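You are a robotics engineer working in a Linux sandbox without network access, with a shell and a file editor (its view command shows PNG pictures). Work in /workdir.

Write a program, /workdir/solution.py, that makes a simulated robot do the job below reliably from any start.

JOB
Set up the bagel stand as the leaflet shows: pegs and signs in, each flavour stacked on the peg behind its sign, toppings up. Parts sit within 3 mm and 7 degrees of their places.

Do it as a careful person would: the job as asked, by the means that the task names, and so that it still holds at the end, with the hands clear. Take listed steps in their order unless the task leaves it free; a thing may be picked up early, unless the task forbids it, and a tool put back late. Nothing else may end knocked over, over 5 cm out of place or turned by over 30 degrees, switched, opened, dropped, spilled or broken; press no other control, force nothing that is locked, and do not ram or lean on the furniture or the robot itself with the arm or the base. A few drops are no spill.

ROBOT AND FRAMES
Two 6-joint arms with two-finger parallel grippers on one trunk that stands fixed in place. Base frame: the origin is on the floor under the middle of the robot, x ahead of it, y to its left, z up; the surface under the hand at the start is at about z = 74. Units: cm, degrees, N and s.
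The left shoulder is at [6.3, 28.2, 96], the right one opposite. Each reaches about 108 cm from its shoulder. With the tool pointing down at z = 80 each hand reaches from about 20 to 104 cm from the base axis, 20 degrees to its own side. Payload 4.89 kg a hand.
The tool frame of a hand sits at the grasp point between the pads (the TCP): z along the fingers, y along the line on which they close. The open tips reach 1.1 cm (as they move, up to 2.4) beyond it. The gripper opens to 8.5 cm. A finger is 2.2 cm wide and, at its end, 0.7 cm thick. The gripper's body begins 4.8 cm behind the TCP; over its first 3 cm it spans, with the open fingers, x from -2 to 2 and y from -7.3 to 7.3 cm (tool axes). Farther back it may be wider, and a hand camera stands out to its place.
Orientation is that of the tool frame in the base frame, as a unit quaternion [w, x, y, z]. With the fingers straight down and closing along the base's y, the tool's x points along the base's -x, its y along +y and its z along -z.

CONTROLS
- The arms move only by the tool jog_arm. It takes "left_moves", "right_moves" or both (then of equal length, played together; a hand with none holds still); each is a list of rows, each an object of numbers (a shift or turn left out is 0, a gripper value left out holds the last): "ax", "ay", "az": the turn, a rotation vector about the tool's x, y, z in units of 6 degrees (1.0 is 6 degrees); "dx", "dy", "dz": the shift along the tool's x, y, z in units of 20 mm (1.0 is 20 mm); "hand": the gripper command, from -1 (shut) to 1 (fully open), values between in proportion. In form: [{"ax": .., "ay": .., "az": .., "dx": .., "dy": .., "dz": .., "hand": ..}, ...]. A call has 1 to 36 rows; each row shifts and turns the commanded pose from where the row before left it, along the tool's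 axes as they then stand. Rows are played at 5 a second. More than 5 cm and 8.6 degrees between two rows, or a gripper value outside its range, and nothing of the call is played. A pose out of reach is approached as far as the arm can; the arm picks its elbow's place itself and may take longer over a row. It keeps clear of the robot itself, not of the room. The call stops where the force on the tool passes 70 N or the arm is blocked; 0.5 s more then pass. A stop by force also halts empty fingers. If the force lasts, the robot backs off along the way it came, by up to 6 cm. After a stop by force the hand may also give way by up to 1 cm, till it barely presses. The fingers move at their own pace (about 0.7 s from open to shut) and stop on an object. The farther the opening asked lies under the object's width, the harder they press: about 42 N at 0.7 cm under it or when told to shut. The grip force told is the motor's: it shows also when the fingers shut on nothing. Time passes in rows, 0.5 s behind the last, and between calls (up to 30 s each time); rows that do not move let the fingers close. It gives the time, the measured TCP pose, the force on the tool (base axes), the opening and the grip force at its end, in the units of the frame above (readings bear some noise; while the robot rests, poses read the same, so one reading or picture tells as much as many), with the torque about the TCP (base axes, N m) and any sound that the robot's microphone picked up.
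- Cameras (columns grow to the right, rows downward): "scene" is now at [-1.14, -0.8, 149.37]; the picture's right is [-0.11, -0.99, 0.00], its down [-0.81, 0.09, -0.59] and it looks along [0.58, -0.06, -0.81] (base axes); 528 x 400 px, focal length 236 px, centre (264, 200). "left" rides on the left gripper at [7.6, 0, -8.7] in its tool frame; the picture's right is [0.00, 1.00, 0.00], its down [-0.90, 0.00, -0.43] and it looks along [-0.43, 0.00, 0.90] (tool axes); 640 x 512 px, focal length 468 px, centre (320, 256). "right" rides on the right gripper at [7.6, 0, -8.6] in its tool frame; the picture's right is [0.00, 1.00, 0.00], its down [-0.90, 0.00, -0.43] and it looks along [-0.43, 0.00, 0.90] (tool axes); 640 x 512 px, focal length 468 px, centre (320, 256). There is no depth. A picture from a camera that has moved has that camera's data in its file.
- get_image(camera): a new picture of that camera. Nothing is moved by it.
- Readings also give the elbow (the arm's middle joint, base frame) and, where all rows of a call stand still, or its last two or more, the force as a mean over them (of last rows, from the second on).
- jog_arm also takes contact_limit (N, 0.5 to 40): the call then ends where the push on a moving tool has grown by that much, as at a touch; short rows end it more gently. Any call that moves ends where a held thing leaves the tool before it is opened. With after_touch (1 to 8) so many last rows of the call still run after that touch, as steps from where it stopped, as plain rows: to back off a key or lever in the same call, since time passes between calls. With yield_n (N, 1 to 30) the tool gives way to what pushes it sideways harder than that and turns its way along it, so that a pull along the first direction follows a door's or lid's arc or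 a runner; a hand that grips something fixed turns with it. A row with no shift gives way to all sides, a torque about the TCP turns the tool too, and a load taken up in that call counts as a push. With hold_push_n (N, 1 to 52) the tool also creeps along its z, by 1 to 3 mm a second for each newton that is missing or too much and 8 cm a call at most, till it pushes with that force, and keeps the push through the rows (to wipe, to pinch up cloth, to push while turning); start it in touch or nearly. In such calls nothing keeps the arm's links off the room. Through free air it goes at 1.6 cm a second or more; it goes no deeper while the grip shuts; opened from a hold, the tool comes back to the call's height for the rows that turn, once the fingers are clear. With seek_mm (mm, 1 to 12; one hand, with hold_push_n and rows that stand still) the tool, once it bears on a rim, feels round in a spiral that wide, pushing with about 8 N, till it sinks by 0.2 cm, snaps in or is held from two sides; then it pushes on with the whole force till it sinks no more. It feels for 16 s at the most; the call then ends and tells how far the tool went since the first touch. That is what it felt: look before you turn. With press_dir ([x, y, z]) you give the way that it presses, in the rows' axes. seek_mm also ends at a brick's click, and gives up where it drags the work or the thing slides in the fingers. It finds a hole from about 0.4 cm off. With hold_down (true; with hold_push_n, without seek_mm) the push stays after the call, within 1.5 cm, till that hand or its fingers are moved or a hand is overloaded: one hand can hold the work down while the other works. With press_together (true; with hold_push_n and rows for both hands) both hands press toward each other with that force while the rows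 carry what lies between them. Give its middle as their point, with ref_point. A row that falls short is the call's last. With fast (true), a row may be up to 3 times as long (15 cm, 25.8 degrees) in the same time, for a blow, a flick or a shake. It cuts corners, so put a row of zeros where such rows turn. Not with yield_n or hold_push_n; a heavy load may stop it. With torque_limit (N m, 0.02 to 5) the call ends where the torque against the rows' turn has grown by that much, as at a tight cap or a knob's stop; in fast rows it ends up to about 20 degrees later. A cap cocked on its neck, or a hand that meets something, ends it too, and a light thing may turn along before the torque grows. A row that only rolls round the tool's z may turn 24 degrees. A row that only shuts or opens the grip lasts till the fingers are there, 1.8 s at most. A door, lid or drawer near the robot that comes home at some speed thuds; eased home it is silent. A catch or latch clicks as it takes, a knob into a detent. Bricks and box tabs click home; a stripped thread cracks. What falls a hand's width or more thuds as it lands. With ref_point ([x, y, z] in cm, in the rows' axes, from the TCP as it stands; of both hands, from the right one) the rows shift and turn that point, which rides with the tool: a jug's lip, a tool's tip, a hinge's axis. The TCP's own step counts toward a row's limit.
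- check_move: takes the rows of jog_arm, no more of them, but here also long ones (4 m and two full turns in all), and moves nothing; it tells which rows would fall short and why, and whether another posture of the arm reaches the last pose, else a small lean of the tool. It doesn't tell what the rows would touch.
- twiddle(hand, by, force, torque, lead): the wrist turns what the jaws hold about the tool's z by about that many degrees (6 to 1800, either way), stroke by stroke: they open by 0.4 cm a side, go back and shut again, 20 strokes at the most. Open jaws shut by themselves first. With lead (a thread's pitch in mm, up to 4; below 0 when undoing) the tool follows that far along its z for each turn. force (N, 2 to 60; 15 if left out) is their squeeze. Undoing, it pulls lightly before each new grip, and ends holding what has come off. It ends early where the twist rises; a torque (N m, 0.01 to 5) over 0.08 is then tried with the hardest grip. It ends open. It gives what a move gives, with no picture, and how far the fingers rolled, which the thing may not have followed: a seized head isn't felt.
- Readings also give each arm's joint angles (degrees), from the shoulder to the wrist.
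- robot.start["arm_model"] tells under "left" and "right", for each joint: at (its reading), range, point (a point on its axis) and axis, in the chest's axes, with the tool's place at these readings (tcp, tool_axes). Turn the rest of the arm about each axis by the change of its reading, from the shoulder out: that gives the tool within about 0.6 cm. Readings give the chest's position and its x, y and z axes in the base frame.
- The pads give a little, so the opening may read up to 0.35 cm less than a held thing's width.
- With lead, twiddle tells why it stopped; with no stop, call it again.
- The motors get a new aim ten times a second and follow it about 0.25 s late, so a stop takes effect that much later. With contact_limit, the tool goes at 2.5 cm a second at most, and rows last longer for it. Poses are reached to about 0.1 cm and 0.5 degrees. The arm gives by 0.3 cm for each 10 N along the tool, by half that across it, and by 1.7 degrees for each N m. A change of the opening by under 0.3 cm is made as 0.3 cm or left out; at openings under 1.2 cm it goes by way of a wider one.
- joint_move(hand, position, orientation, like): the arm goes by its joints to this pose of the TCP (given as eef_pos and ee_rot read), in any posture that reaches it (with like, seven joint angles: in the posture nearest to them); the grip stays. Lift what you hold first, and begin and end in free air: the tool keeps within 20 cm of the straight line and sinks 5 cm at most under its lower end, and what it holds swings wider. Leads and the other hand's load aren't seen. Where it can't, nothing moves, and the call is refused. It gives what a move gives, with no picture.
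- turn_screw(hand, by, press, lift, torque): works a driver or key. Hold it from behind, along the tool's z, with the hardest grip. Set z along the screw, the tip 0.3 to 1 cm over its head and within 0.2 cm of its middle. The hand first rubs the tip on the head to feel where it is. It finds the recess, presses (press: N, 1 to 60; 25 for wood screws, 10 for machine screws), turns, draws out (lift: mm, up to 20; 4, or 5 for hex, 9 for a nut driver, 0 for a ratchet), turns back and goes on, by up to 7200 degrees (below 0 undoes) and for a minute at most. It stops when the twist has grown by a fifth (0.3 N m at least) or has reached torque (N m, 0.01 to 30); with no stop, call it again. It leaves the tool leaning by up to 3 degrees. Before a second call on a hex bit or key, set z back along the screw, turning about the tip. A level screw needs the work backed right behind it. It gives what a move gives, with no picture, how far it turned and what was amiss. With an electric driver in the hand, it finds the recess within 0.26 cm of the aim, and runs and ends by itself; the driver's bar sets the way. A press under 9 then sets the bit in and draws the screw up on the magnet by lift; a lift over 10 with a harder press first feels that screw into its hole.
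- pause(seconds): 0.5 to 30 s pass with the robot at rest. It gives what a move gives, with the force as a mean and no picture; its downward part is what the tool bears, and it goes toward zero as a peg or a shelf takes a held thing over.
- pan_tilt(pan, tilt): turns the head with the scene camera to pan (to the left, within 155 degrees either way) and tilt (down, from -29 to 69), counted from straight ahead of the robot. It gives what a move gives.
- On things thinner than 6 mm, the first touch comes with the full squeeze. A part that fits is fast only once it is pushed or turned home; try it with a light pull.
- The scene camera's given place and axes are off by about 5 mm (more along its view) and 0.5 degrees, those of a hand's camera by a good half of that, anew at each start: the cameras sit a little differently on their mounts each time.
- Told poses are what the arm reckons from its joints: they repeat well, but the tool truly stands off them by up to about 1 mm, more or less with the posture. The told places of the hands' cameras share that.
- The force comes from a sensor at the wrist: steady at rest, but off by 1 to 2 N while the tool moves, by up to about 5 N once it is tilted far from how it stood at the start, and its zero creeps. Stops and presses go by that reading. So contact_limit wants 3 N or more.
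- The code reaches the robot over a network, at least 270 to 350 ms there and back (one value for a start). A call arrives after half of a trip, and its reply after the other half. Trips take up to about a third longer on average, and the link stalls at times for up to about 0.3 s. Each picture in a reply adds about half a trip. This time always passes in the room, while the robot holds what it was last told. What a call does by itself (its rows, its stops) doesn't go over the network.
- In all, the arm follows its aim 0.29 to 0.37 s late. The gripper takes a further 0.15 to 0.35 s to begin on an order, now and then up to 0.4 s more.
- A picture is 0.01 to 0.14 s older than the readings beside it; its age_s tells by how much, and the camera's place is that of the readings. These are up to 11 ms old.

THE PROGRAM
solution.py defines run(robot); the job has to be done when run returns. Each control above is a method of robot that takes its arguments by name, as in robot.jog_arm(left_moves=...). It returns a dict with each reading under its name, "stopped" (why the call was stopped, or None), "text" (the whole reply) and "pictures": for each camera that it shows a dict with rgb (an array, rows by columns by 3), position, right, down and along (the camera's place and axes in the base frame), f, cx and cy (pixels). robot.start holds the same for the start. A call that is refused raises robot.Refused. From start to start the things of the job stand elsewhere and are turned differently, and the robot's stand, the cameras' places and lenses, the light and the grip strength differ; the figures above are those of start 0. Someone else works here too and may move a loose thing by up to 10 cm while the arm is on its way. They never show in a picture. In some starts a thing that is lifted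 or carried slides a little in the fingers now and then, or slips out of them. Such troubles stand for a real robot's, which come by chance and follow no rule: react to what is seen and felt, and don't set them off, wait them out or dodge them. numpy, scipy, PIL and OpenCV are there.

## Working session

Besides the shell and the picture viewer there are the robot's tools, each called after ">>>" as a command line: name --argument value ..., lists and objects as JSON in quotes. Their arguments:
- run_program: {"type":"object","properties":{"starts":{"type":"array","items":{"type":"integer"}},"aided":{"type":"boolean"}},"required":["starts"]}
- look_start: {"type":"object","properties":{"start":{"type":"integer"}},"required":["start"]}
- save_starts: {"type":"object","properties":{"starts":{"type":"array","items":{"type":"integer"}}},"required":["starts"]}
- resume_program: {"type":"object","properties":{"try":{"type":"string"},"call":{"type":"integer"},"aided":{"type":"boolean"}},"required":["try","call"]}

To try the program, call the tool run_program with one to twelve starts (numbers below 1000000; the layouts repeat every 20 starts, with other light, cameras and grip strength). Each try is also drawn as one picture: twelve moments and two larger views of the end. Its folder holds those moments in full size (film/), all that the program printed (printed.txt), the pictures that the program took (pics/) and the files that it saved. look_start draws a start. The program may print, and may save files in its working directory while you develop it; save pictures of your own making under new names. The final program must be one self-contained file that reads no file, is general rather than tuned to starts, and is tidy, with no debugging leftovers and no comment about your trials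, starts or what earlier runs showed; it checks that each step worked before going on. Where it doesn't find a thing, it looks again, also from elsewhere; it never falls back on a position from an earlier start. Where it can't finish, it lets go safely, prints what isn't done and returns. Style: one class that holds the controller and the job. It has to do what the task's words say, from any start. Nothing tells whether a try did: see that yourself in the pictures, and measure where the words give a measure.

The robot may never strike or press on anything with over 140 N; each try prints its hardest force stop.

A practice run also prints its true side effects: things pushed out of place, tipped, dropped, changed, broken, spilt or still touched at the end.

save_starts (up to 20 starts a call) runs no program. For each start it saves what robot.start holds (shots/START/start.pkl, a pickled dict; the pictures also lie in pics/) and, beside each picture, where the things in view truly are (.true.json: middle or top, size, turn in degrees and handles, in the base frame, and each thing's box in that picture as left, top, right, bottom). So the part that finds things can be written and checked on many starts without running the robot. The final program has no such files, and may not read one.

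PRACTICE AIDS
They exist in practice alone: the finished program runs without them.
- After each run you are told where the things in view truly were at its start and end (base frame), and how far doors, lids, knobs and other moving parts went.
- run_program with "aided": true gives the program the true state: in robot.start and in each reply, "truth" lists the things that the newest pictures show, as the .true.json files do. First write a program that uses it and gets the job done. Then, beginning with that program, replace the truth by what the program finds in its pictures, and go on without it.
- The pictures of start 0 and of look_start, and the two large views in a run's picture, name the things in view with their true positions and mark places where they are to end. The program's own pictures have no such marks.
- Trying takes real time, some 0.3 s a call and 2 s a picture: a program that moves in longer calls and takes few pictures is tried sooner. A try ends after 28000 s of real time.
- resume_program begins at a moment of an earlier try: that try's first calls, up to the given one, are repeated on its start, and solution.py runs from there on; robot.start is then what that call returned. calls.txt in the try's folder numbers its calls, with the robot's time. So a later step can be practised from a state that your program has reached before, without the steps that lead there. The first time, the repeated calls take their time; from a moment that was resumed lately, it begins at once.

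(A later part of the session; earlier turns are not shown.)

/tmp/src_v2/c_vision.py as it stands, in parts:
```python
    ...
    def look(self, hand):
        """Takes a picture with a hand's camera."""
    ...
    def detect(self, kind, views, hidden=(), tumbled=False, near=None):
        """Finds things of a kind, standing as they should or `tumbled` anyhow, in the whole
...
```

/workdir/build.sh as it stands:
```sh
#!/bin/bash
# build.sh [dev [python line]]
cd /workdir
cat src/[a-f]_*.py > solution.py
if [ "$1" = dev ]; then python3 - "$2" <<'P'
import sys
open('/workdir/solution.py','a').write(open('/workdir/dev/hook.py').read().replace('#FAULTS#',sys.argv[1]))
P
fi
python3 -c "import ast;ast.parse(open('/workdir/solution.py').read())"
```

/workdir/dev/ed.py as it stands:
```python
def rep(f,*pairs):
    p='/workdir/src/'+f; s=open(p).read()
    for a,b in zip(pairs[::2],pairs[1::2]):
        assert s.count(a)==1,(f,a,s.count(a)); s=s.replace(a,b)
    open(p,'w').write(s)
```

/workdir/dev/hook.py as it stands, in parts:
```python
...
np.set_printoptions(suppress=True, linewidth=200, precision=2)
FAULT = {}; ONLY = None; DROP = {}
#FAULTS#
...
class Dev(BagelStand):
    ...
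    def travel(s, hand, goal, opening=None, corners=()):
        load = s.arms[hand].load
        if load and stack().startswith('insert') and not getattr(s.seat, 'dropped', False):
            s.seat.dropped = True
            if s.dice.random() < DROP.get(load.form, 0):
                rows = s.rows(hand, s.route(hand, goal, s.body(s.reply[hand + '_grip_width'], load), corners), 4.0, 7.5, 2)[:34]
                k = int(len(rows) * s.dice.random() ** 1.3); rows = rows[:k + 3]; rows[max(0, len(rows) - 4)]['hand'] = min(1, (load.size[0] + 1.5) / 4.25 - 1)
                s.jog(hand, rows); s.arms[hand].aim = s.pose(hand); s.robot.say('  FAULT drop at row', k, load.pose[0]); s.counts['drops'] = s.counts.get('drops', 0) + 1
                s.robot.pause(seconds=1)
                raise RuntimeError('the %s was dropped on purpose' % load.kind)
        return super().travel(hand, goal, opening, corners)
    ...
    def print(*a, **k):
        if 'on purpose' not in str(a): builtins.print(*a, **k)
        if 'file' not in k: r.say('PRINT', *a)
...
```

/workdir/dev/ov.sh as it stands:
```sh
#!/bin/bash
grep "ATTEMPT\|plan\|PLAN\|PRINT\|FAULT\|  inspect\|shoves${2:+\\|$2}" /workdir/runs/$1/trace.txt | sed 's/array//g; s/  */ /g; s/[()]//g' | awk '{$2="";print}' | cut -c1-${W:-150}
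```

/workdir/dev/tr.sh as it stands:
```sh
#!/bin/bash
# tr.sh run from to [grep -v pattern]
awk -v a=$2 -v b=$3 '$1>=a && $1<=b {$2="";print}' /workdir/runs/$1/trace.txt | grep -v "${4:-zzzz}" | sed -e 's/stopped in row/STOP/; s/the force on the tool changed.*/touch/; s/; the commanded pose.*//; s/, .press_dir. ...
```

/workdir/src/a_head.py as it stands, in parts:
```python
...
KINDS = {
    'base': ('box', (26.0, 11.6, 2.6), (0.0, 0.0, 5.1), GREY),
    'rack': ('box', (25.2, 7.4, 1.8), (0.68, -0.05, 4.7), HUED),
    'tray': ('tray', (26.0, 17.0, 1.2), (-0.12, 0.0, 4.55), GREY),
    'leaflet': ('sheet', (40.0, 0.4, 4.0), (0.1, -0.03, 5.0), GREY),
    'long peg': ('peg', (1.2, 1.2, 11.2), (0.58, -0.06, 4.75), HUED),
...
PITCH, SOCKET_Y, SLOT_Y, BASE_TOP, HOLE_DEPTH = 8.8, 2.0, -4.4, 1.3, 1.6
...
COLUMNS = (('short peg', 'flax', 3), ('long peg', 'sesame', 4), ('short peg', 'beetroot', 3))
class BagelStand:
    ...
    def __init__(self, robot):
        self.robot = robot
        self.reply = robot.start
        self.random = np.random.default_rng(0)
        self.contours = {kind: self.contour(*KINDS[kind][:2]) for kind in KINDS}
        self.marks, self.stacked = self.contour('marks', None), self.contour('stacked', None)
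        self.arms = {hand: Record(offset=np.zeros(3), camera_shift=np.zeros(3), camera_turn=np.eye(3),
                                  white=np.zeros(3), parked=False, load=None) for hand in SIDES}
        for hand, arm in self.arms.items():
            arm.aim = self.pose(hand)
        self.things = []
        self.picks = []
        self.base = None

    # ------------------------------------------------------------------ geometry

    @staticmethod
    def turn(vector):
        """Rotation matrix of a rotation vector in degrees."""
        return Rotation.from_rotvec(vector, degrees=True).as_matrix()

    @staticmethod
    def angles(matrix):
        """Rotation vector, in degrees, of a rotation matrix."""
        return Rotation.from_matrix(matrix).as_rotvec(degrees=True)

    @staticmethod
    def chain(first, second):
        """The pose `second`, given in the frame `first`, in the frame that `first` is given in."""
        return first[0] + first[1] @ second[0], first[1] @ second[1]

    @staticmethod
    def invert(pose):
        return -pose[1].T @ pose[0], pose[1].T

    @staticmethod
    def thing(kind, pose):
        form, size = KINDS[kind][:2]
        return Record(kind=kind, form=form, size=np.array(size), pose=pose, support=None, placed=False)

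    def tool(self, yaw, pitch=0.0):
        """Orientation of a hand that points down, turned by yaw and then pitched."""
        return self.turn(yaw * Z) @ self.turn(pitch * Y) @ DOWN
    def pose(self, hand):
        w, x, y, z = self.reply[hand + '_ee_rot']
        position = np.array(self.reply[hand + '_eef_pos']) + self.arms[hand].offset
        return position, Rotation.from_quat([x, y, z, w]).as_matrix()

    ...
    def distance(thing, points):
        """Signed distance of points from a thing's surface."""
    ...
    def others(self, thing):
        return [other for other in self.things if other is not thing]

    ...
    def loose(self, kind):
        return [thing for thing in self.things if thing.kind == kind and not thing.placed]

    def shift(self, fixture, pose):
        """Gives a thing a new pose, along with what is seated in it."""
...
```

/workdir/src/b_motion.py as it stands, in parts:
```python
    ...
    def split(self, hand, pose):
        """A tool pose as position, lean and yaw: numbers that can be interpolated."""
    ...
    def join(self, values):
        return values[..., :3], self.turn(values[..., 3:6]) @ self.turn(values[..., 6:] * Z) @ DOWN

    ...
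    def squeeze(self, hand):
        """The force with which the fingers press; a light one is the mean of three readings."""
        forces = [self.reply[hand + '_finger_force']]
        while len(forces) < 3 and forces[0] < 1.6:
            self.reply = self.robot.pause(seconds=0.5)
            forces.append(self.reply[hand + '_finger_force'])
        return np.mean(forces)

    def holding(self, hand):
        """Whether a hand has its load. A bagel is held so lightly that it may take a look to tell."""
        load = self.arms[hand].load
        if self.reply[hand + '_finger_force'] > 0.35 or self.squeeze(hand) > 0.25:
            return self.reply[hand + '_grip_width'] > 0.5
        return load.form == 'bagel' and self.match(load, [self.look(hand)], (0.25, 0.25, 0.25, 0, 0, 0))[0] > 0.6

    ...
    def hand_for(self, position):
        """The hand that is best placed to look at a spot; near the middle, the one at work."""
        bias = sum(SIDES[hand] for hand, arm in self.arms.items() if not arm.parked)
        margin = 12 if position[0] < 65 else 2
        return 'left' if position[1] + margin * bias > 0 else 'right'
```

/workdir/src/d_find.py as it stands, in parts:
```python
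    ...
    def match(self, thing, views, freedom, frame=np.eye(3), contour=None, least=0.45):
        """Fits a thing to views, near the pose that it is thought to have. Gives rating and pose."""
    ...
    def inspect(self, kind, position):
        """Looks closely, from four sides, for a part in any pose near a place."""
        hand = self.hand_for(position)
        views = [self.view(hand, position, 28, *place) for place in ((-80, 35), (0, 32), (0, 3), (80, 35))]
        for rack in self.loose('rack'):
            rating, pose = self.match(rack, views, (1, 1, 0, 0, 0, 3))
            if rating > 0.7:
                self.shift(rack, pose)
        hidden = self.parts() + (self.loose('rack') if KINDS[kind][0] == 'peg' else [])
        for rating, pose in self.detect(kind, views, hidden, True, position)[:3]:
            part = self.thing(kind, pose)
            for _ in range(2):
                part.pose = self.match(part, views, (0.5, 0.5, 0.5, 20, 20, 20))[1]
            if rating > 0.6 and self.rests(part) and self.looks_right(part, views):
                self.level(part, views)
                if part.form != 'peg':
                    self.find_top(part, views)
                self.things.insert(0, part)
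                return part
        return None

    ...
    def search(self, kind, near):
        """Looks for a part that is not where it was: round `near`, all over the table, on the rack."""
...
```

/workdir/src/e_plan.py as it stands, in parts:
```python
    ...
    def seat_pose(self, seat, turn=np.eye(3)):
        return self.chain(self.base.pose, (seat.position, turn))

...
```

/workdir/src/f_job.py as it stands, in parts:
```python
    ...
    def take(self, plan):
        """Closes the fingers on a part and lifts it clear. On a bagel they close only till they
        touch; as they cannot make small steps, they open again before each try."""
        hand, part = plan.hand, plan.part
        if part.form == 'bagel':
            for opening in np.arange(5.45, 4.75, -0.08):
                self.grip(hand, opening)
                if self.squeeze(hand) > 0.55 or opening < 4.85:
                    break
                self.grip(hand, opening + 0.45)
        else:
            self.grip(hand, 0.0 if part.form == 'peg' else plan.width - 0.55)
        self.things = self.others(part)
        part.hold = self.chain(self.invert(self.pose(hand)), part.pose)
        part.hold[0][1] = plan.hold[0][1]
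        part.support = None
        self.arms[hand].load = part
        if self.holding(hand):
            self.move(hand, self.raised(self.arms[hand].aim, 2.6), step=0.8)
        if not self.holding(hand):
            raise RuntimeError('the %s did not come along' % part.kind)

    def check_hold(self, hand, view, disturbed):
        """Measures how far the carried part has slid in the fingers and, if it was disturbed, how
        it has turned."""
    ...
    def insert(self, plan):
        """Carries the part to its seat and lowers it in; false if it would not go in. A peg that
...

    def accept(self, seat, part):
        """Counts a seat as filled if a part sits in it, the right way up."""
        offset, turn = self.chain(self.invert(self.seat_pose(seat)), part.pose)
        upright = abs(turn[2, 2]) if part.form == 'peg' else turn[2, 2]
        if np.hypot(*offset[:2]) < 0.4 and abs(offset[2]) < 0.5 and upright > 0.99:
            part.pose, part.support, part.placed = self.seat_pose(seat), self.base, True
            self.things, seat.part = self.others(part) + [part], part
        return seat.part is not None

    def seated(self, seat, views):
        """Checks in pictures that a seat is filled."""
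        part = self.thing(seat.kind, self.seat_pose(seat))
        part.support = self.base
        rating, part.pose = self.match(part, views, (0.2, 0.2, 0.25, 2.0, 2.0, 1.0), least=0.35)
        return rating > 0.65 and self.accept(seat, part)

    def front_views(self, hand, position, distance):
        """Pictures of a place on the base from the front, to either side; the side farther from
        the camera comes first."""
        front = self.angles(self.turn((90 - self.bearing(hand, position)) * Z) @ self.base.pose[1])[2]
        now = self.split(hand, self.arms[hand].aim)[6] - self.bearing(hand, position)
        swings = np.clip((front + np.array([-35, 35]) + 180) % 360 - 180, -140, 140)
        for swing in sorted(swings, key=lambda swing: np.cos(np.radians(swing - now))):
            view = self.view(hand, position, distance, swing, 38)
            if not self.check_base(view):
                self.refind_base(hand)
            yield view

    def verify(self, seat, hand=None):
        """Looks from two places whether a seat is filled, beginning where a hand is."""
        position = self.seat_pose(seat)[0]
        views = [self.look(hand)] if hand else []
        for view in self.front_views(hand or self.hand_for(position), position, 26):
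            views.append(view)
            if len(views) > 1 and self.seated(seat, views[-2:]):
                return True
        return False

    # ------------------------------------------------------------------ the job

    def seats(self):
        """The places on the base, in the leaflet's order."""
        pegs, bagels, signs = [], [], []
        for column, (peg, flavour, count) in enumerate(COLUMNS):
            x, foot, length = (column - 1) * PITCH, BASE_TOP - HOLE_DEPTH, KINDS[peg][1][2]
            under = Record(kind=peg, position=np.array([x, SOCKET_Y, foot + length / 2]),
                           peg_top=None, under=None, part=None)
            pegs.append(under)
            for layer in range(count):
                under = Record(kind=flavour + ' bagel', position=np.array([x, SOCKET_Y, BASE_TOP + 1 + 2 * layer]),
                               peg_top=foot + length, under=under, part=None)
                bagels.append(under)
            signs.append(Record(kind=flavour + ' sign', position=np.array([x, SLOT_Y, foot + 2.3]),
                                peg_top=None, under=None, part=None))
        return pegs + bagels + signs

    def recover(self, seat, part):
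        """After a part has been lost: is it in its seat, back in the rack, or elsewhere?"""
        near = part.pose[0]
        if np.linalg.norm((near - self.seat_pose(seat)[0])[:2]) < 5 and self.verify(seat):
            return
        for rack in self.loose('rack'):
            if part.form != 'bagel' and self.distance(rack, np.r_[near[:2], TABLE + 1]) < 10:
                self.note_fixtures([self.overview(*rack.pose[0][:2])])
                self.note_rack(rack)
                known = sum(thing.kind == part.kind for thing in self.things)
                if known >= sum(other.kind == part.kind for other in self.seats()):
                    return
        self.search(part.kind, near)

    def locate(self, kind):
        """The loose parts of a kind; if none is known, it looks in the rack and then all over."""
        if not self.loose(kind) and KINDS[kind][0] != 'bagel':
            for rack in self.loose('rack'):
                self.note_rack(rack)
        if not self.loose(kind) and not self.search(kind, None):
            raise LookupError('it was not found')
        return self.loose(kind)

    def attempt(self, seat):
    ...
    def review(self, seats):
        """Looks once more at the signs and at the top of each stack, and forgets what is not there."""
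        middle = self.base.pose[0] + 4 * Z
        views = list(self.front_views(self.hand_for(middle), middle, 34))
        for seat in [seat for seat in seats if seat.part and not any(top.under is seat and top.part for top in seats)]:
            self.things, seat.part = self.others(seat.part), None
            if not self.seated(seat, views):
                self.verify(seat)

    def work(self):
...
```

```bash
cd /workdir; python3 - <<'P'
import re,glob,numpy as np
rows=[]
for f in sorted(glob.glob('runs/02[49]*/trace.txt')):
    for l in open(f):
        m=re.search(r'match (\w+) bagel seated ([\d.]+) moved \[(.*?)\] \[(.*?)\] err \[(.*?)\]',l)
        if m:
            r=float(m[2]); mv=np.array(m[3].split(),float); e=np.array(m[5].split(),float)
            if np.abs(e).max()<1: rows.append((f[5:16],l.split()[0],m[1],r,np.hypot(*mv[:2]),np.hypot(*(mv-e)[:2]),np.hypot(*e[:2]),mv[2]))
            else: print('other',f[5:16],l.split()[0],r,mv,e)
a=np.array([r[3:] for r in rows]); print(len(a)); 
for k,n in enumerate(('rating','meas','true','err','z')): print(n,np.percentile(a[:,k],[0,10,50,90,97,100]).round(2))
for r in rows:
    if r[4]>.17 or r[5]>.2 or r[3]<.7: print(*[round(float(x),2) if not isinstance(x,str) else x for x in r])
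print()
for f in sorted(glob.glob('runs/02[89]*/trace.txt')):
    L=open(f).read().split('\n'); o=[]
    for i,l in enumerate(L):
        if '  inspect' in l and 'None' not in l:
            p=[x for x in L[max(0,i-40):i]]; d=[x for x in p if 'detect' in x][-1]; k=max(j for j,x in enumerate(p) if 'detect' in x)
            ms=[re.search(r'inspect ([\d.]+)',x)[1] for x in p[k:] if re.search(r'match .* inspect [\d.]+',x)]
            e=re.search(r"err \[(.*?)\]",l); e=np.abs(np.array(e[1].split(),float)).max() if e else -1
            o.append('%s %s/%s%s'%(l.split()[4][0],re.search(r'\] ([\d.]+) ',d)[1],ms[-1],' E%.1f'%e if e>.3 or e<0 else ''))
    print(f[5:16],'; '.join(o))
P
```

```text
other 024_start14 334 0.98 [-0.08  0.02  0.  ] [-0.07 -0.04  2.  ]
other 024_start14 397 0.92 [-0.06  0.07  0.  ] [-0.05 -0.02  2.  ]
other 024_start17 350 0.97 [-0.04 -0.1   0.03] [-0.09 -0.18  2.03]
other 024_start17 464 0.92 [-0.01 -0.04  0.07] [-0.13 -0.13  2.07]
other 024_start19 367 0.96 [0.05 0.02 0.07] [-0.01 -0.03  2.07]
other 024_start19 431 0.89 [0.04 0.1  0.09] [-0.04  0.    2.09]
other 029_start0/ 123 0.18 [-0.05 -0.05 -0.11] [-3.19  0.2  -0.11]
other 029_start0/ 720 0.0 [0. 0. 0.] [ 7.21  0.8  -0.  ]
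other 029_start0/ 775 0.09 [-0.04 -0.06 -0.01] [-0.02  0.04  1.99]
other 029_start0/ 805 0.86 [-0.07 -0.02 -0.01] [-0.03  0.07  1.99]
other 029_start13 505 0.16 [ 0.02  0.03 -0.01] [ 0.05 -0.04  1.99]
other 029_start13 561 0.28 [ 0.12 -0.27 -0.41] [ 0.18 -0.36  1.59]
other 029_start13 709 1.0 [ 0.08  0.01 -0.  ] [0.12 0.01 1.99]
other 029_start13 917 0.84 [0.06 0.01 0.07] [0.14 0.04 2.07]
other 029_start6/ 418 0.11 [ 0.04 -0.   -0.04] [0.   0.11 1.96]
other 029_start6/ 666 0.98 [0.07 0.08 0.07] [0.07 0.01 2.07]
other 029_start6/ 1086 0.92 [0.09 0.09 0.07] [-0.03  0.04  2.07]
121
rating [0.3  0.45 0.86 0.96 1.   1.  ]
meas [0.   0.03 0.08 0.2  0.55 0.82]
true [0.01 0.05 0.13 0.32 0.65 0.77]
err [0.   0.03 0.08 0.21 0.28 0.46]
z [-0.13 -0.05  0.02  0.16  0.2   0.23]
024_start19 427 sesame 0.64 0.09 0.07 0.16 0.05
029_start0/ 186 flax 0.78 0.53 0.57 0.04 0.14
029_start0/ 282 flax 0.51 0.13 0.33 0.32 0.06
029_start0/ 284 flax 0.3 0.13 0.33 0.21 0.02
029_start0/ 288 flax 0.35 0.17 0.34 0.19 -0.1
029_start0/ 331 flax 0.42 0.16 0.28 0.22 0.09
029_start0/ 333 flax 0.32 0.1 0.28 0.18 -0.0
029_start0/ 337 flax 0.31 0.13 0.29 0.17 -0.02
029_start0/ 369 flax 0.32 0.12 0.28 0.18 0.01
029_start0/ 400 flax 0.42 0.09 0.3 0.29 -0.02
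029_start0/ 402 flax 0.36 0.16 0.26 0.1 -0.02
029_start0/ 406 flax 0.38 0.19 0.26 0.08 -0.06
029_start0/ 428 flax 0.36 0.22 0.29 0.06 0.04
029_start0/ 481 flax 0.49 0.18 0.27 0.09 0.04
029_start0/ 483 flax 0.41 0.23 0.27 0.07 0.01
029_start0/ 487 flax 0.41 0.19 0.25 0.07 0.04
029_start0/ 518 sesame 0.74 0.33 0.34 0.03 -0.03
029_start0/ 699 sesame 0.88 0.23 0.22 0.01 -0.0
029_start0/ 826 beetroot 0.91 0.61 0.77 0.17 0.18
029_start0/ 849 beetroot 0.99 0.77 0.77 0.01 0.07
029_start0/ 869 beetroot 0.9 0.58 0.76 0.18 0.21
029_start0/ 887 beetroot 0.99 0.82 0.77 0.06 0.02
029_start0/ 1205 flax 0.62 0.16 0.26 0.23 0.02
029_start0/ 1209 flax 0.61 0.17 0.27 0.19 0.18
029_start0/ 1209 beetroot 0.83 0.27 0.32 0.06 0.07
029_start0/ 1230 flax 0.59 0.12 0.13 0.21 0.18
029_start0/ 1232 flax 0.59 0.07 0.13 0.11 0.15
029_start0/ 1236 flax 0.62 0.07 0.13 0.1 0.18
029_start0/ 1267 flax 0.49 0.11 0.13 0.24 0.05
029_start0/ 1269 flax 0.47 0.0 0.13 0.13 0.13
029_start0/ 1273 flax 0.45 0.04 0.13 0.12 0.2
029_start0/ 1308 flax 0.58 0.04 0.13 0.14 0.14
029_start0/ 1310 flax 0.52 0.05 0.13 0.11 0.16
029_start0/ 1314 flax 0.5 0.05 0.13 0.11 0.17
029_start0/ 1343 flax 0.48 0.03 0.13 0.16 0.07
029_start0/ 1345 flax 0.61 0.06 0.13 0.11 0.21
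029_start0/ 1349 flax 0.58 0.08 0.13 0.11 0.19
029_start0/ 1392 flax 0.45 0.19 0.13 0.29 0.01
029_start0/ 1394 flax 0.48 0.03 0.13 0.09 0.1
029_start0/ 1398 flax 0.5 0.04 0.13 0.09 0.06
029_start0/ 1442 flax 0.45 0.12 0.12 0.24 -0.13
029_start0/ 1444 flax 0.55 0.03 0.13 0.13 0.04
029_start0/ 1448 flax 0.57 0.04 0.13 0.11 0.02
029_start0/ 1484 flax 0.51 0.11 0.13 0.22 0.04
029_start0/ 1486 flax 0.58 0.02 0.13 0.13 0.16
029_start0/ 1490 flax 0.56 0.02 0.13 0.11 0.13
029_start0/ 1529 flax 0.52 0.15 0.31 0.46 0.1
029_start0/ 1531 flax 0.55 0.09 0.32 0.24 0.22
029_start0/ 1535 flax 0.54 0.05 0.32 0.27 0.23
029_start0/ 1567 flax 0.5 0.14 0.22 0.12 0.0
029_start0/ 1569 flax 0.54 0.06 0.22 0.18 0.2
029_start0/ 1573 flax 0.49 0.09 0.22 0.17 0.13
029_start0/ 1591 sesame 0.66 0.12 0.06 0.06 -0.05
029_start0/ 1591 beetroot 0.92 0.23 0.31 0.08 0.11
029_start13 627 beetroot 0.85 0.37 0.36 0.01 -0.01
029_start6/ 451 sesame 0.92 0.17 0.17 0.03 0.1
029_start6/ 645 beetroot 0.94 0.2 0.13 0.07 0.07
029_start6/ 1086 flax 0.9 0.1 0.34 0.25 -0.05

028_start11 p 1.00/1.00; p 0.95/0.95; p 1.00/1.00; p 1.00/1.00; p 1.00/1.00; s 0.95/0.94; s 0.87/0.89
028_start3/ p 1.00/1.00; p 0.87/0.83; s 0.87/0.86; s 1.00/0.99; s 0.94/0.93; s 0.95/0.93; s 0.96/0.94; s 0.95/0.94; s 0.95/0.93; s 0.95/0.93; s 0.95/0.94; s 0.98/0.96; s 0.96/0.94; s 0.95/0.93; s 0.97/0.96; s 0.96/0.95
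028_start6/ p 0.99/0.99; p 1.00/1.00; p 0.98/0.99; s 0.93/0.93; s 1.00/1.00; s 1.00/1.00; s 1.00/1.00; s 1.00/1.00; s 1.00/1.00; s 1.00/1.00; s 1.00/1.00; s 1.00/1.00; s 1.00/1.00; s 1.00/1.00; s 1.00/1.00; s 1.00/1.00; s 1.00/1.00; s 1.00/1.00; s 1.00/1.00; s 1.00/1.00; s 1.00/1.00; s 1.00/1.00
028_start9/ p 1.00/1.00; s 0.99/0.98; s 0.99/0.98; s 0.99/0.98; s 0.99/0.98; s 0.99/0.99; s 0.99/0.99; s 0.99/0.99; s 0.99/0.99; s 0.99/0.99; s 1.00/1.00; s 1.00/0.99; s 0.99/0.98; s 0.97/0.96; s 0.97/0.97; s 0.96/0.95; s 0.95/0.95
029_start0/ b 0.95/0.95; b 0.63/0.31 E11.3; b 0.76/0.73; b 0.76/0.67; b 0.61/0.70; b 0.61/0.72; b 0.62/0.29 E11.2; b 0.77/0.75; b 0.62/0.71; b 0.96/0.94; b 0.97/0.96; b 0.77/0.72; b 0.76/0.73; b 1.00/0.99; b 0.94/0.93 E7.9; b 0.66/0.39 E1.7; b 0.68/0.37 E1.7; b 0.64/0.39 E1.6; b 0.69/0.80; s 1.00/1.00; s 1.00/1.00; s 0.99/0.98; s 1.00/1.00; s 1.00/1.00; s 1.00/1.00; s 1.00/1.00; b 0.85/0.69; b 0.84/0.71; b 0.89/0.70; b 0.86/0.71; b 0.86/0.75; b 0.86/0.74; b 0.86/0.72; b 0.88/0.73; b 0.86/0.74
029_start13 b 0.96/0.95; b 0.94/0.94; b 0.95/0.93; b 0.94/0.94; b 0.90/0.93; b 0.92/0.94; b 0.96/0.95; b 0.99/0.97; b 0.98/0.97; b 0.98/0.97; b 0.96/0.94; s 0.99/0.98; s 1.00/1.00; s 0.98/1.00
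029_start6/ b 0.93/0.94; b 0.96/0.95; b 0.97/0.97; b 0.97/0.96; b 0.96/0.93; b 0.99/0.98; b 0.99/0.98; b 0.99/0.98; b 1.00/1.00; s 1.00/1.00; s 0.94/0.93; s 0.86/0.80; s 0.99/0.99; s 1.00/1.00; s 1.00/0.99; s 1.00/1.00; s 0.93/0.94; s 0.86/0.85; s 1.00/1.00; s 1.00/1.00; s 1.00/1.00
```

```bash
cd /workdir; dev/ov.sh 029_start13 | grep -B4 -A3 "did not" | head -40; n=$(grep "did not" runs/029_start13/trace.txt | head -1 | awk '{print $1}'); W=160 dev/tr.sh 029_start13 $((n-34)) $n "detect [rtl]"
```

```text
114  FAULT drop at row 7 [47.36 16.63 80.94]
131  inspect flax bagel [53.69 16.97 76.6 ] -> [53.94, 16.96, 75.76], [ 0.07, -0.36, 0.93], 'err [0.14 0.06 0.06] tilt 21'
131  ATTEMPT flax bagel [-8.8 2. 2.3]
132  plan left 5.89 seat [ 54.19 17.2 76.89 -11.86 12.22 0. 69.79] [ 35.06 3.68 78.56 31.48 17.47 -0. -60.98]
147  PRINT flax bagel: the flax bagel did not come along
163  inspect flax bagel [53.6 16.99 77.37] -> [53.82, 16.97, 75.76], [-0.36, -0.11, 0.93], 'err [0.12 0.07 0.06] tilt 21'
163  ATTEMPT flax bagel [-8.8 2. 2.3]
165  plan right 6.15 seat [ 53.59 17.23 76.89 -12.6 -11.33 0. 106.01] [ 34.53 4.95 78.56 -34.68 -9.68 0. 105.59]
178  PRINT flax bagel: the flax bagel did not come along
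195  inspect flax bagel [53.64 17. 77.61] -> [53.93, 16.98, 75.77], [-0.25, 0.28, 0.93], 'err [ 0.13 -0.02 0.07] tilt 21'
195  ATTEMPT flax bagel [-8.8 2. 2.3]
196  plan left 7.38 seat [ 54.18 17.22 76.9 -11.52 12.28 0. 69.46] [ 35.06 3.68 78.56 31.41 17.6 -0. -60.74]
207  PRINT flax bagel: the flax bagel did not come along
223  inspect flax bagel [53.52 17. 78.02] -> [53.83, 16.92, 75.78], [-0.04, -0.38, 0.93], 'err [0.13 0.02 0.08] tilt 21'
223  ATTEMPT flax bagel [-8.8 2. 2.3]
225  plan right 7.64 seat [ 53.6 17.18 76.91 -12.5 -11.11 0. 104.95] [ 34.57 4.96 78.56 -35.18 -7.65 0. 102.28]
113  jog l 4 [63.03 22.9 79.42] w 5.36 0.5 F [-0.5 -0.8 -0.9]
114  jog l 10 [47.29 16.66 82.42] w 7.16 0.1 F [-0.1 -0.9 -0.2]
114  FAULT drop at row 7 [47.36 16.63 80.94]
118  look 37 left holding<free_hands<attempt
118  match flax bagel holding 0.05 moved [-0.01 -0.07 -0.03] [-0. 0. -0.] err [-6.45 -0.34 5.21] tilt 21
119  jog l 5 [47.29 16.66 82.43] w 7.16 0.0 F [ 0.1 -0.7 -0.7]
120  jog l 2 [48.04 16.58 84.27] w 7.16 0.0 F [-0.8 -0.9 -0.7]
121  jog l 2 [50.38 16.47 89.8 ] w 7.16 0.1 F [-0.8 -1.4 -0.6]
122  jog l 8 [ 46.05 17.01 106.79] w 8.53 0.1 F [-0.5 -0.6 0. ]
123  look 38 left view<sightings<search
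123  detect flax bagel [38] 1.00 [53.7 17. 76.6] 1.00 [53.8 17. 76.3] 0.99 [53.4 17.1 77.3]
124  jog l 14 [54.07 24.1 92.1 ] w 8.53 0.1 F [ 0.2 0.5 -0.3]
125  look 39 left view<inspect<search
126  jog l 14 [47.48 18.4 92.45] w 8.53 0.1 F [-0.5 0.1 -0.5]
127  look 40 left view<inspect<search
128  jog l 7 [55.79 16.43 93.5 ] w 8.53 0.1 F [-0.5 -1.1 -0.3]
129  look 41 left view<inspect<search
130  jog l 15 [50.78 10.45 92.08] w 8.53 0.0 F [-0.4 0.3 -0.1]
131  look 42 left view<inspect<search
131  match rack inspect 0.99 moved [ 0. 0.42 -0. ] [-0. 0. -0.3]
131  detect flax bagel [39, 40, 41, 42] 0.96 [53.9 17. 75.8] 0.96 [53.9 17. 75.8] 0.95 [53.9 17. 75.8]
131  match flax bagel inspect 0.95 moved [-0. 0. 0.01] [ 0.2 -0. 0. ] err [0.14 0.06 0.06] tilt 21
131  match flax bagel inspect 0.95 moved [-0. 0. 0.] [0. 0. 0.] err [0.14 0.06 0.06] tilt 21
131  top flax bagel p93 0.104 seen 1.00 halves 76 92 z [-0.02 -0.37 0.93] FLIPPED
131  inspect flax bagel [53.69 16.97 76.6 ] -> (array([53.94, 16.96, 75.76]), array([ 0.07, -0.36, 0.93]), 'err [0.14 0.06 0.06] tilt 21')
131  ATTEMPT flax bagel [-8.8 2. 2.3]
132  plan left 5.89 seat [ 54.19 17.2 76.89 -11.86 12.22 0. 69.79] [ 35.06 3.68 78.56 31.48 17.47 -0. -60.98]
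133  jog l 7 [55.99 19. 85.34] w 6.64 0.1 F [-0.5 -0.5 -0.3]
134  look 43 left approach
134  match flax bagel approach 0.92 moved [-0. -0.02 0. ] [-0. 0. 0.] err [0.14 0.04 0.06] tilt 21
135  jog l 4 [54.67 17.76 79.46] w 6.64 0.1 F [ 0. 0. -0.2]
136  look 44 left approach
136  match flax bagel approach 0.94 moved [-0.01 0.01 -0. ] [0. 0. 0.] err [0.13 0.06 0.06] tilt 21
136  top flax bagel p93 0.130 seen 1.00 halves 97 105 z [-0.02 -0.37 0.93]
137  jog l 6 [54.07 17.27 76.91] w 6.64 0.1 F [-0.2 -0.1 0. ] {'contact_limit': 5}
138  look 45 left approach
138  match flax bagel approach 0.95 moved [-0. 0.02 -0. ] [-0. -0. -0.] err [0.13 0.08 0.06] tilt 21
139  jog l 5 [54.11 17.26 76.96] w 5.48 1.3 F [-0.7 -0.4 2.8]
144  jog l 4 [54.05 17.28 79.47] w 5.45 0.0 F [-0.1 -0.2 -1.2]
147  look 46 left holding<take<attempt
147  match flax bagel holding 0.33 moved [ 0.01 -0.12 0. ] [-0. -0. -0.] err [ 0.17 -0.02 2.58] tilt 21
147  PRINT flax bagel: the flax bagel did not come along
```

```bash
cd /workdir; W=200 dev/tr.sh 029_start0 1120 1128;  W=200 dev/tr.sh 029_start0 1145 1151 "look\|match"; W=200 dev/tr.sh 029_start0 1168 1185 "look"
```

```text
1120  look 385 right view<inspect<search
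1120  match rack inspect 0.66 moved [ 0.09 -0.12 -0. ] [-0. 0. 0.1]
1120  detect beetroot sign [382, 383, 384, 385] 1.00 [ 47.2 -15.1 77.6] 1.00 [ 47.2 -15.1 77.6] 1.00 [ 47.2 -15.1 77.6]
1120  match beetroot sign inspect 1.00 moved [0.01 0. 0.03] [ 0.2 0.1 -0. ] err [0.04 0.01 0. ] tilt 67
1120  match beetroot sign inspect 1.00 moved [0. 0. 0.] [0. 0. 0.] err [0.04 0.01 0. ] tilt 67
1120  top beetroot sign p93 0.074 seen 1.00 halves 10 98 z [0.91 0.09 0.39]
1120  inspect beetroot sign [ 47.34 -15.03 77.01] -> (array([ 47.24, -15.09, 77.6 ]), array([-0. , -0.92, 0.39]), 'err [0.04 0.01 0. ] tilt 67')
1120  ATTEMPT beetroot sign [ 8.8 -4.4 2. ]
1121  jog r 17 [ 42.02 -50. 106.07] w 8.49 0.0 F [-0.8 1.4 -0.2]
1122  plan left 6.66 seat [ 48.6 -14.95 78.78 -0.61 6.81 0. -174.08] [ 44.89 -15.3 79.02 6.4 -59.66 0. -173.88]
1123  jog l 27 [ 49.84 -14.86 87.98] w 6.72 0.0 F [-0.4 0.8 -1.6]
1124  look 386 left approach
1124  match beetroot sign approach 0.89 moved [-0. 0.01 -0. ] [0. 0. 0.1] err [0.04 0.01 0. ] tilt 67
1125  jog l 4 [ 49.03 -14.85 81.98] w 6.72 0.1 F [-0.3 -0.1 -1.6]
1126  look 387 left approach
1127  jog l 7 [ 48.95 -14.87 81.38] w 6.72 0.1 F [-0.3 0.7 -1.4] {'contact_limit': 5} STOP 3 (left hand): touch
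1128  jog l 3 [ 49.46 -14.84 85.96] w 6.72 0.1 F [ 0. 0.4 -1.4]
1128  PRINT beetroot sign: the fingers met something on their way to the beetroot sign
1145  plan left 7.23 seat [ 48.6 -14.95 78.79 -0.78 6.76 0. 5.98] [ 44.89 -15.3 79.02 6.4 -59.66 0. 6.12]
1146  jog l 20 [ 49.82 -14.89 88.04] w 6.72 0.1 F [ 0.1 0. -1.2]
1148  jog l 4 [ 48.97 -14.81 82.14] w 6.72 0.1 F [ 0.4 0.9 -1.3]
1150  jog l 7 [ 48.88 -14.87 81.27] w 6.72 0.1 F [ 0.2 0.3 -2. ] {'contact_limit': 5} STOP 4 (left hand): touch
1151  jog l 3 [ 49.4 -14.75 86.02] w 6.72 0.1 F [-0.2 0.5 -1.5]
1151  PRINT beetroot sign: the fingers met something on their way to the beetroot sign
1168  plan left 7.90 seat [ 48.59 -14.95 78.79 -0.36 6.76 0. -173.98] [ 44.89 -15.3 79.02 6.4 -59.66 0. -173.88]
1169  jog l 27 [ 49.64 -14.79 87.57] w 6.72 0.1 F [ 0.3 0.3 -1.7]
1170  match beetroot sign approach 0.56 moved [ 0.01 -0.02 -0. ] [-0. -0. -0.1] err [ 0.04 -0.01 0.01] tilt 67
1171  jog l 3 [ 49. -14.97 82. ] w 6.72 0.1 F [ 0.4 0.6 -1.6]
1173  jog l 7 [ 48.53 -15.01 78.74] w 6.72 0.1 F [ 0.3 0.3 -1.1] {'contact_limit': 5}
1175  jog l 5 [ 48.54 -15. 78.75] w 5.61 24.6 F [ 0.4 0.4 -1.1]
1176  jog l 4 [ 48.62 -14.99 81.39] w 5.61 24.2 F [-0.1 0.7 -2. ]
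1177  jog l 27 [ 44.81 -15.24 81.47] w 5.61 24.1 F [-1.5 -1.5 0.8]
1178  match base check_base 0.00 moved [0. 0. 0.] [0. 0. 0.] err [ 0.07 -0.02 -0. ] tilt 0
1178  match base check_base 1.00 moved [ 0. 0.04 -0. ] [0. 0. 0.1] err [ 0.07 0.02 -0. ] tilt 0
1178  match beetroot sign check_hold 1.00 moved [-0.02 -0.02 -0.3 ] [-0. 0. -0.1] err [ 0.18 -0.04 -0.13] tilt 1
1179  jog l 1 [ 44.83 -15.27 81.75] w 5.61 24.8 F [-1.4 -1.3 0.5]
1180  jog l 9 [ 44.87 -15.24 80.63] w 5.61 24.4 F [-0.5 -1.8 1.1] {'contact_limit': 10} STOP 7 (left hand): touch
1181  jog l 2 [ 44.87 -15.3 81.69] w 5.61 24.4 F [-1.3 -1.2 -0.1]
1182  match base check_base 0.00 moved [0. 0. 0.] [0. 0. 0.] err [ 0.07 -0.02 -0. ] tilt 0
1182  match base check_base 1.00 moved [ 0.01 0.04 -0. ] [0. 0. 0.1] err [ 0.08 0.01 -0. ] tilt 0
1182  match beetroot sign check_hold 1.00 moved [-0.01 -0.01 0. ] [-0. 0.1 -0. ] err [ 0.14 -0.02 -0.2 ] tilt 1
1183  jog l 1 [ 45.08 -15.23 81.68] w 5.61 24.7 F [-1. -1.3 -0.2]
1184  jog l 9 [ 45.06 -15.2 80.46] w 5.61 24.0 F [-2.3 -0.8 -1.9] {'contact_limit': 10} STOP 7 (left hand): touch
1185  jog l 2 [ 45.08 -15.2 81.82] w 5.61 23.5 F [-0.8 -1. -0.4]
```

```bash
cd /workdir/dev; cat > /tmp/e4.py <<'P'
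from ed import rep
rep('d_find.py','''            if rating > 0.7:
                self.shift(rack, pose)
''','''            if rating > 0.7 and self.distance(rack, position) < 5:
                self.shift(rack, pose)
''','''        for rating, pose in self.detect(kind, views, hidden, True, position)[:3]:
            part = self.thing(kind, pose)
            for _ in range(2):
                part.pose = self.match(part, views, (0.5, 0.5, 0.5, 20, 20, 20))[1]
            if rating > 0.6 and self.rests''','''        for rough, pose in self.detect(kind, views, hidden, True, position)[:3]:
            part = self.thing(kind, pose)
            for _ in range(2):
                rating, part.pose = self.match(part, views, (0.5, 0.5, 0.5, 20, 20, 20))
            if rough > 0.55 and rating > 0.55 and self.rests''')
s=open('/workdir/src/f_job.py').read()
a=s.index('    def accept(self'); b=s.index('    def front_views')
s=s[:a]+'''    def accept(self, seat, part):
        """Counts a seat as filled if a part sits in it, the right way up."""
        offset, turn = self.chain(self.invert(self.seat_pose(seat)), part.pose)
        upright = abs(turn[2, 2]) if part.form == 'peg' else turn[2, 2]
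        if np.hypot(*offset[:2]) < seat.slack and abs(offset[2]) < 0.5 and upright > 0.99:
            part.pose, part.support, part.placed = self.seat_pose(seat), self.base, True
            self.things, seat.part, seat.slack = self.others(part) + [part], part, 0.4
        return seat.part is not None

    def occupant(self, seat, views):
        """The part that some pictures show in a seat or nearly so, if any."""
        part = self.thing(seat.kind, self.seat_pose(seat))
        part.support = self.base
        play = 0.3 if part.form == 'bagel' else 0.2
        rating, part.pose = self.match(part, views, (play, play, 0.25, 2.0, 2.0, 1.0), least=0.35)
        return part if rating > 0.65 and part.pose[0][2] > self.seat_pose(seat)[0][2] - 0.5 else None

'''+s[b:]
a=s.index('    def verify(self'); b=s.index('    # ------------------------------------------------------------------ the job')
s=s[:a]+'''    def verify(self, seat, hand=None):
        """Looks from two places whether there is a part in a seat, beginning where a hand is. One
        that is not well in its place is noted as loose, to be put in anew."""
        position, part = self.seat_pose(seat)[0], None
        views = [self.look(hand)] if hand else []
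        for view in self.front_views(hand or self.hand_for(position), position, 26):
            views.append(view)
            if len(views) > 1:
                part = self.occupant(seat, views[-2:]) or part
            if part and self.accept(seat, part):
                return True
        if part:
            seat.slack = min(seat.slack + 0.04, 0.4)
            self.things.insert(0, part)
        return part is not None

'''+s[b:]
a=s.index('    def seats(self'); b=s.index('    def recover')
s=s[:a]+'''    @staticmethod
    def seats():
        """The places on the base, in the leaflet's order. A bagel has much play on its peg, so it
        is held to a closer limit than what sits in a hole."""
        def seat(kind, position, under=None, peg_top=None):
            return Record(kind=kind, position=np.array(position), under=under, peg_top=peg_top, part=None,
                          slack=0.22 if under else 0.4)

        pegs, bagels, signs = [], [], []
        for column, (peg, flavour, count) in enumerate(COLUMNS):
            x, foot, length = (column - 1) * PITCH, BASE_TOP - HOLE_DEPTH, KINDS[peg][1][2]
            pegs.append(seat(peg, (x, SOCKET_Y, foot + length / 2)))
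            for layer in range(count):
                bagels.append(seat(flavour + ' bagel', (x, SOCKET_Y, BASE_TOP + 1 + 2 * layer),
                                   (bagels if layer else pegs)[-1], foot + length))
            signs.append(seat(flavour + ' sign', (x, SLOT_Y, foot + 2.3)))
        return pegs + bagels + signs

'''+s[b:]
open('/workdir/src/f_job.py','w').write(s)
rep('f_job.py','''            if not self.seated(seat, views):
                self.verify(seat)
''','''            part = self.occupant(seat, views)
            if not (part and self.accept(seat, part)):
                self.verify(seat)
''','''        touch; as they cannot make small steps, they open again before each try."""''','''        touch, a little more if it stayed behind last time; as they cannot make small steps, they
        open again before each try."""''',
"if self.squeeze(hand) > 0.55 or opening < 4.85:","if self.squeeze(hand) > 0.55 + 0.7 * min(self.misses, 3) or opening < 4.85:",
'''        if not self.holding(hand):
            raise RuntimeError('the %s did not come along' % part.kind)
''','''        if not self.holding(hand):
            self.misses += 1
            raise RuntimeError('the %s did not come along' % part.kind)
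        self.misses = 0
''')
rep('a_head.py',"        self.picks = []\n","        self.picks = []\n        self.misses = 0\n")
P
PYTHONPATH=. python3 /tmp/e4.py; cd ..; ./build.sh; python3 - <<'P'
import re,glob,collections
# finger force against the opening asked, in bagel grips
for f in sorted(glob.glob('/workdir/runs/029_start6/trace.txt')):
    o=[]
    for l in open(f):
        m=re.search(r'jog . 5 .* w (5\.\d+) ([\d.]+) F',l)
        if m and float(m[1])<5.58: o.append(m[1]+':'+m[2])
        if 'ATTEMPT' in l and o: print(' '.join(o),end=' | '); o=[]
P
```

```text
5.51:0.0 5.4:0.1 5.37:0.4 | 5.48:1.0 | 5.43:0.0 5.43:0.0 5.56:1.6 5.37:1.8 | 5.43:0.0 5.43:0.0 5.37:0.5 | 5.43:0.0 5.43:0.0 5.37:0.8 5.43:0.1 5.29:2.9 | 5.48:1.4 | 5.48:0.5 | 5.43:0.2 5.43:0.1 5.32:0.1 5.29:0.8 | 5.48:1.2 | 5.48:0.7 | 5.48:0.5 5.4:0.8 | 5.51:0.7 5.48:1.6 | 5.43:0.1 5.43:0.0 5.37:0.4 | 5.43:0.0 5.43:0.1 5.37:0.6 5.29:1.1 5.29:1.1 | 5.48:1.4 | 5.43:0.2 5.4:1.1 | 5.48:0.2 5.43:0.9 | 5.51:1.2 | 5.48:0.8 | 
```

```bash
cd /workdir/dev; cat > /tmp/e5.py <<'P'
from ed import rep
rep('f_job.py',"0.7 * min(self.misses, 3)","0.7 * min(self.misses, 2)",
'''        if not self.loose(kind) and not self.search(kind, None):
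            raise LookupError('it was not found')
        return self.loose(kind)
''','''        if not self.loose(kind) and not self.search(kind, None):
            raise LookupError('it was not found')
        return [part for part in self.loose(kind) if part.support is self.base] or self.loose(kind)
''','''        """The loose parts of a kind; if none is known, it looks in the rack and then all over."""''',
'''        """The loose parts of a kind, or just the one that is badly seated; if none is known, it
        looks in the rack and then all over."""''')
P
PYTHONPATH=. python3 /tmp/e5.py; sed -i 's/FAULT = {}; ONLY = None; DROP = {}/FAULT = {}; ONLY = None; DROP = {}; POWER = 1.3/; s/s.dice.random() \*\* 1.3/s.dice.random() ** POWER/' hook.py; cd ..; ./build.sh dev "DROP={'bagel':0.7,'peg':0.7,'sign':0.5}; POWER=0.12"
```

```text
(no output)
```

>>> run_program --starts '[1,8]' --aided true

```text
start 1: the program ran to its end; ended at 4105 s after 2045 calls; force stops 0; side effects: none; picture: runs/030_start1/film.png
truly, at the start (base frame, cm): marble stand base middle [46.4, -3.2, 75.3], turned -176.0 degrees; short peg middle [68.3, 0.5, 79.2], turned -90.0 degrees; flax sign middle [63.9, -8.5, 76.9], turned -90.0 degrees; flax bagel middle [64.0, 22.3, 75.4], turned -117.0 degrees; flax bagel middle [55.9, 35.3, 75.4], turned -47.0 degrees; flax bagel middle [63.2, -21.4, 75.4], turned 70.0 degrees; long peg middle [68.3, -8.5, 80.2], turned -90.0 degrees; sesame sign middle [63.9, 9.5, 76.9], turned -90.0 degrees; sesame bagel middle [48.5, 30.1, 75.4], turned -92.0 degrees; sesame bagel middle [63.7, 31.5, 75.4], turned -22.0 degrees; sesame bagel middle [55.1, -24.4, 75.4], turned 95.0 degrees; sesame bagel middle [53.6, -33.3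, 75.4], turned 165.0 degrees; short peg middle [68.3, 9.5, 79.2], turned -90.0 degrees; beetroot sign middle [63.9, 0.5, 76.9], turned -90.0 degrees; beetroot bagel middle [56.3, 26.3, 75.4], turned -67.0 degrees; beetroot bagel middle [46.8, -27.3, 75.4], turned 50.0 degrees
truly, at the end (base frame, cm): marble stand base middle [46.4, -3.2, 75.3], turned -176.0 degrees; short peg middle [37.8, -5.8, 79.6], turned -99.0 degrees; flax sign middle [55.0, 1.8, 77.3], turned -176.0 degrees; flax bagel middle [55.3, -4.6, 77.6], turned -129.0 degrees; flax bagel middle [55.2, -4.4, 79.6], turned 171.0 degrees; flax bagel middle [55.2, -4.5, 81.6], turned 89.0 degrees; long peg middle [46.6, -5.2, 80.6], turned -77.0 degrees; sesame sign middle [46.1, 1.2, 77.3], turned 4.0 degrees; sesame bagel middle [46.7, -5.4, 77.6], turned -82.0 degrees; sesame bagel middle [46.9, -5.0, 79.6], turned -25.0 degrees; sesame bagel middle [55.1, -24.4, 75.4], turned 95.0 degrees; sesame bagel middle [43.1, 16.2, 75.0], turned -73.0 degrees; short peg middle [55.4, -4.6, 79.6], turned -98.0 degrees; beetroot sign middle [37.3, 0.7, 77.3], turned -176.0 degrees; beetroot bagel middle [37.5, -6.1, 77.6], turned -153.0 degrees; beetroot bagel middle [37.1, 38.7, 75.0], turned -79.0 degrees
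sesame bagel: the sesame bagel did not come along
beetroot bagel: the beetroot bagel slipped out
Not in place: sesame bagel, sesame bagel, beetroot bagel
clock 4105 cpu 156 calls 2045 pics 539 attempts 62 drops 7

start 8: the program ran to its end; ended at 5489 s after 2617 calls; force stops 0; side effects: stand peg beetroot on the floor; picture: runs/030_start8/film.png
truly, at the start (base frame, cm): marble stand base middle [54.8, 1.9, 75.3], turned 177.0 degrees; short peg middle [84.3, -0.3, 79.2], turned -101.0 degrees; flax sign middle [78.3, -8.3, 76.9], turned -101.0 degrees; flax bagel middle [82.1, 23.7, 75.4], turned -81.0 degrees; flax bagel middle [68.0, 29.5, 75.4], turned -11.0 degrees; flax bagel middle [69.3, -21.3, 75.4], turned 72.0 degrees; long peg middle [82.6, -9.1, 80.2], turned -101.0 degrees; sesame sign middle [81.7, 9.4, 76.9], turned -101.0 degrees; sesame bagel middle [64.9, 21.0, 75.4], turned -56.0 degrees; sesame bagel middle [76.5, 30.9, 75.4], turned 14.0 degrees; sesame bagel middle [61.3, -24.7, 75.4], turned 97.0 degrees; sesame bagel middle [60.2, -33.5, 75.4], turned 167.0 degrees; short peg middle [86.0, 8.6, 79.2], turned -101.0 degrees; beetroot sign middle [80.0, 0.5, 76.9], turned -101.0 degrees; beetroot bagel middle [73.5, 22.5, 75.4], turned -31.0 degrees; beetroot bagel middle [53.2, -27.8, 75.4], turned 52.0 degrees
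truly, at the end (base frame, cm): marble stand base middle [54.8, 1.9, 75.3], turned 177.0 degrees; short peg middle [63.5, -0.6, 79.6], turned -104.0 degrees; flax sign middle [63.9, 5.8, 77.3], turned 177.0 degrees; flax bagel middle [63.5, -0.5, 79.6], turned -80.0 degrees; flax bagel middle [63.5, -0.6, 77.6], turned -14.0 degrees; flax bagel middle [63.5, -0.6, 81.6], turned -133.0 degrees; long peg middle [54.7, -0.1, 80.6], turned -103.0 degrees; sesame sign middle [55.1, 6.3, 77.3], turned 177.0 degrees; sesame bagel middle [54.7, -0.1, 77.6], turned -40.0 degrees; sesame bagel middle [45.6, 23.0, 75.0], turned -57.0 degrees; sesame bagel middle [61.3, -24.7, 75.4], turned 97.0 degrees; sesame bagel middle [60.2, -33.5, 75.4], turned 167.0 degrees; short peg middle [32.9, -32.5, 0.6], turned 46.0 degrees; beetroot sign middle [46.3, 6.7, 77.3], turned 177.0 degrees; beetroot bagel middle [73.5, 22.5, 75.4], turned -31.0 degrees; beetroot bagel middle [53.2, -27.8, 75.4], turned 52.0 degrees
survey found 20
short peg: it was not found
short peg: the fingers met something on their way to the short peg
short peg: the short peg did not come along
short peg: the short peg did not come along
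short peg: the short peg did not come along
Not in place: short peg, sesame bagel, sesame bagel, sesame bagel, beetroot bagel, beetroot bagel, beetroot bagel
clock 5489 cpu 371 calls 2617 pics 1082 attempts 54 drops 7
```

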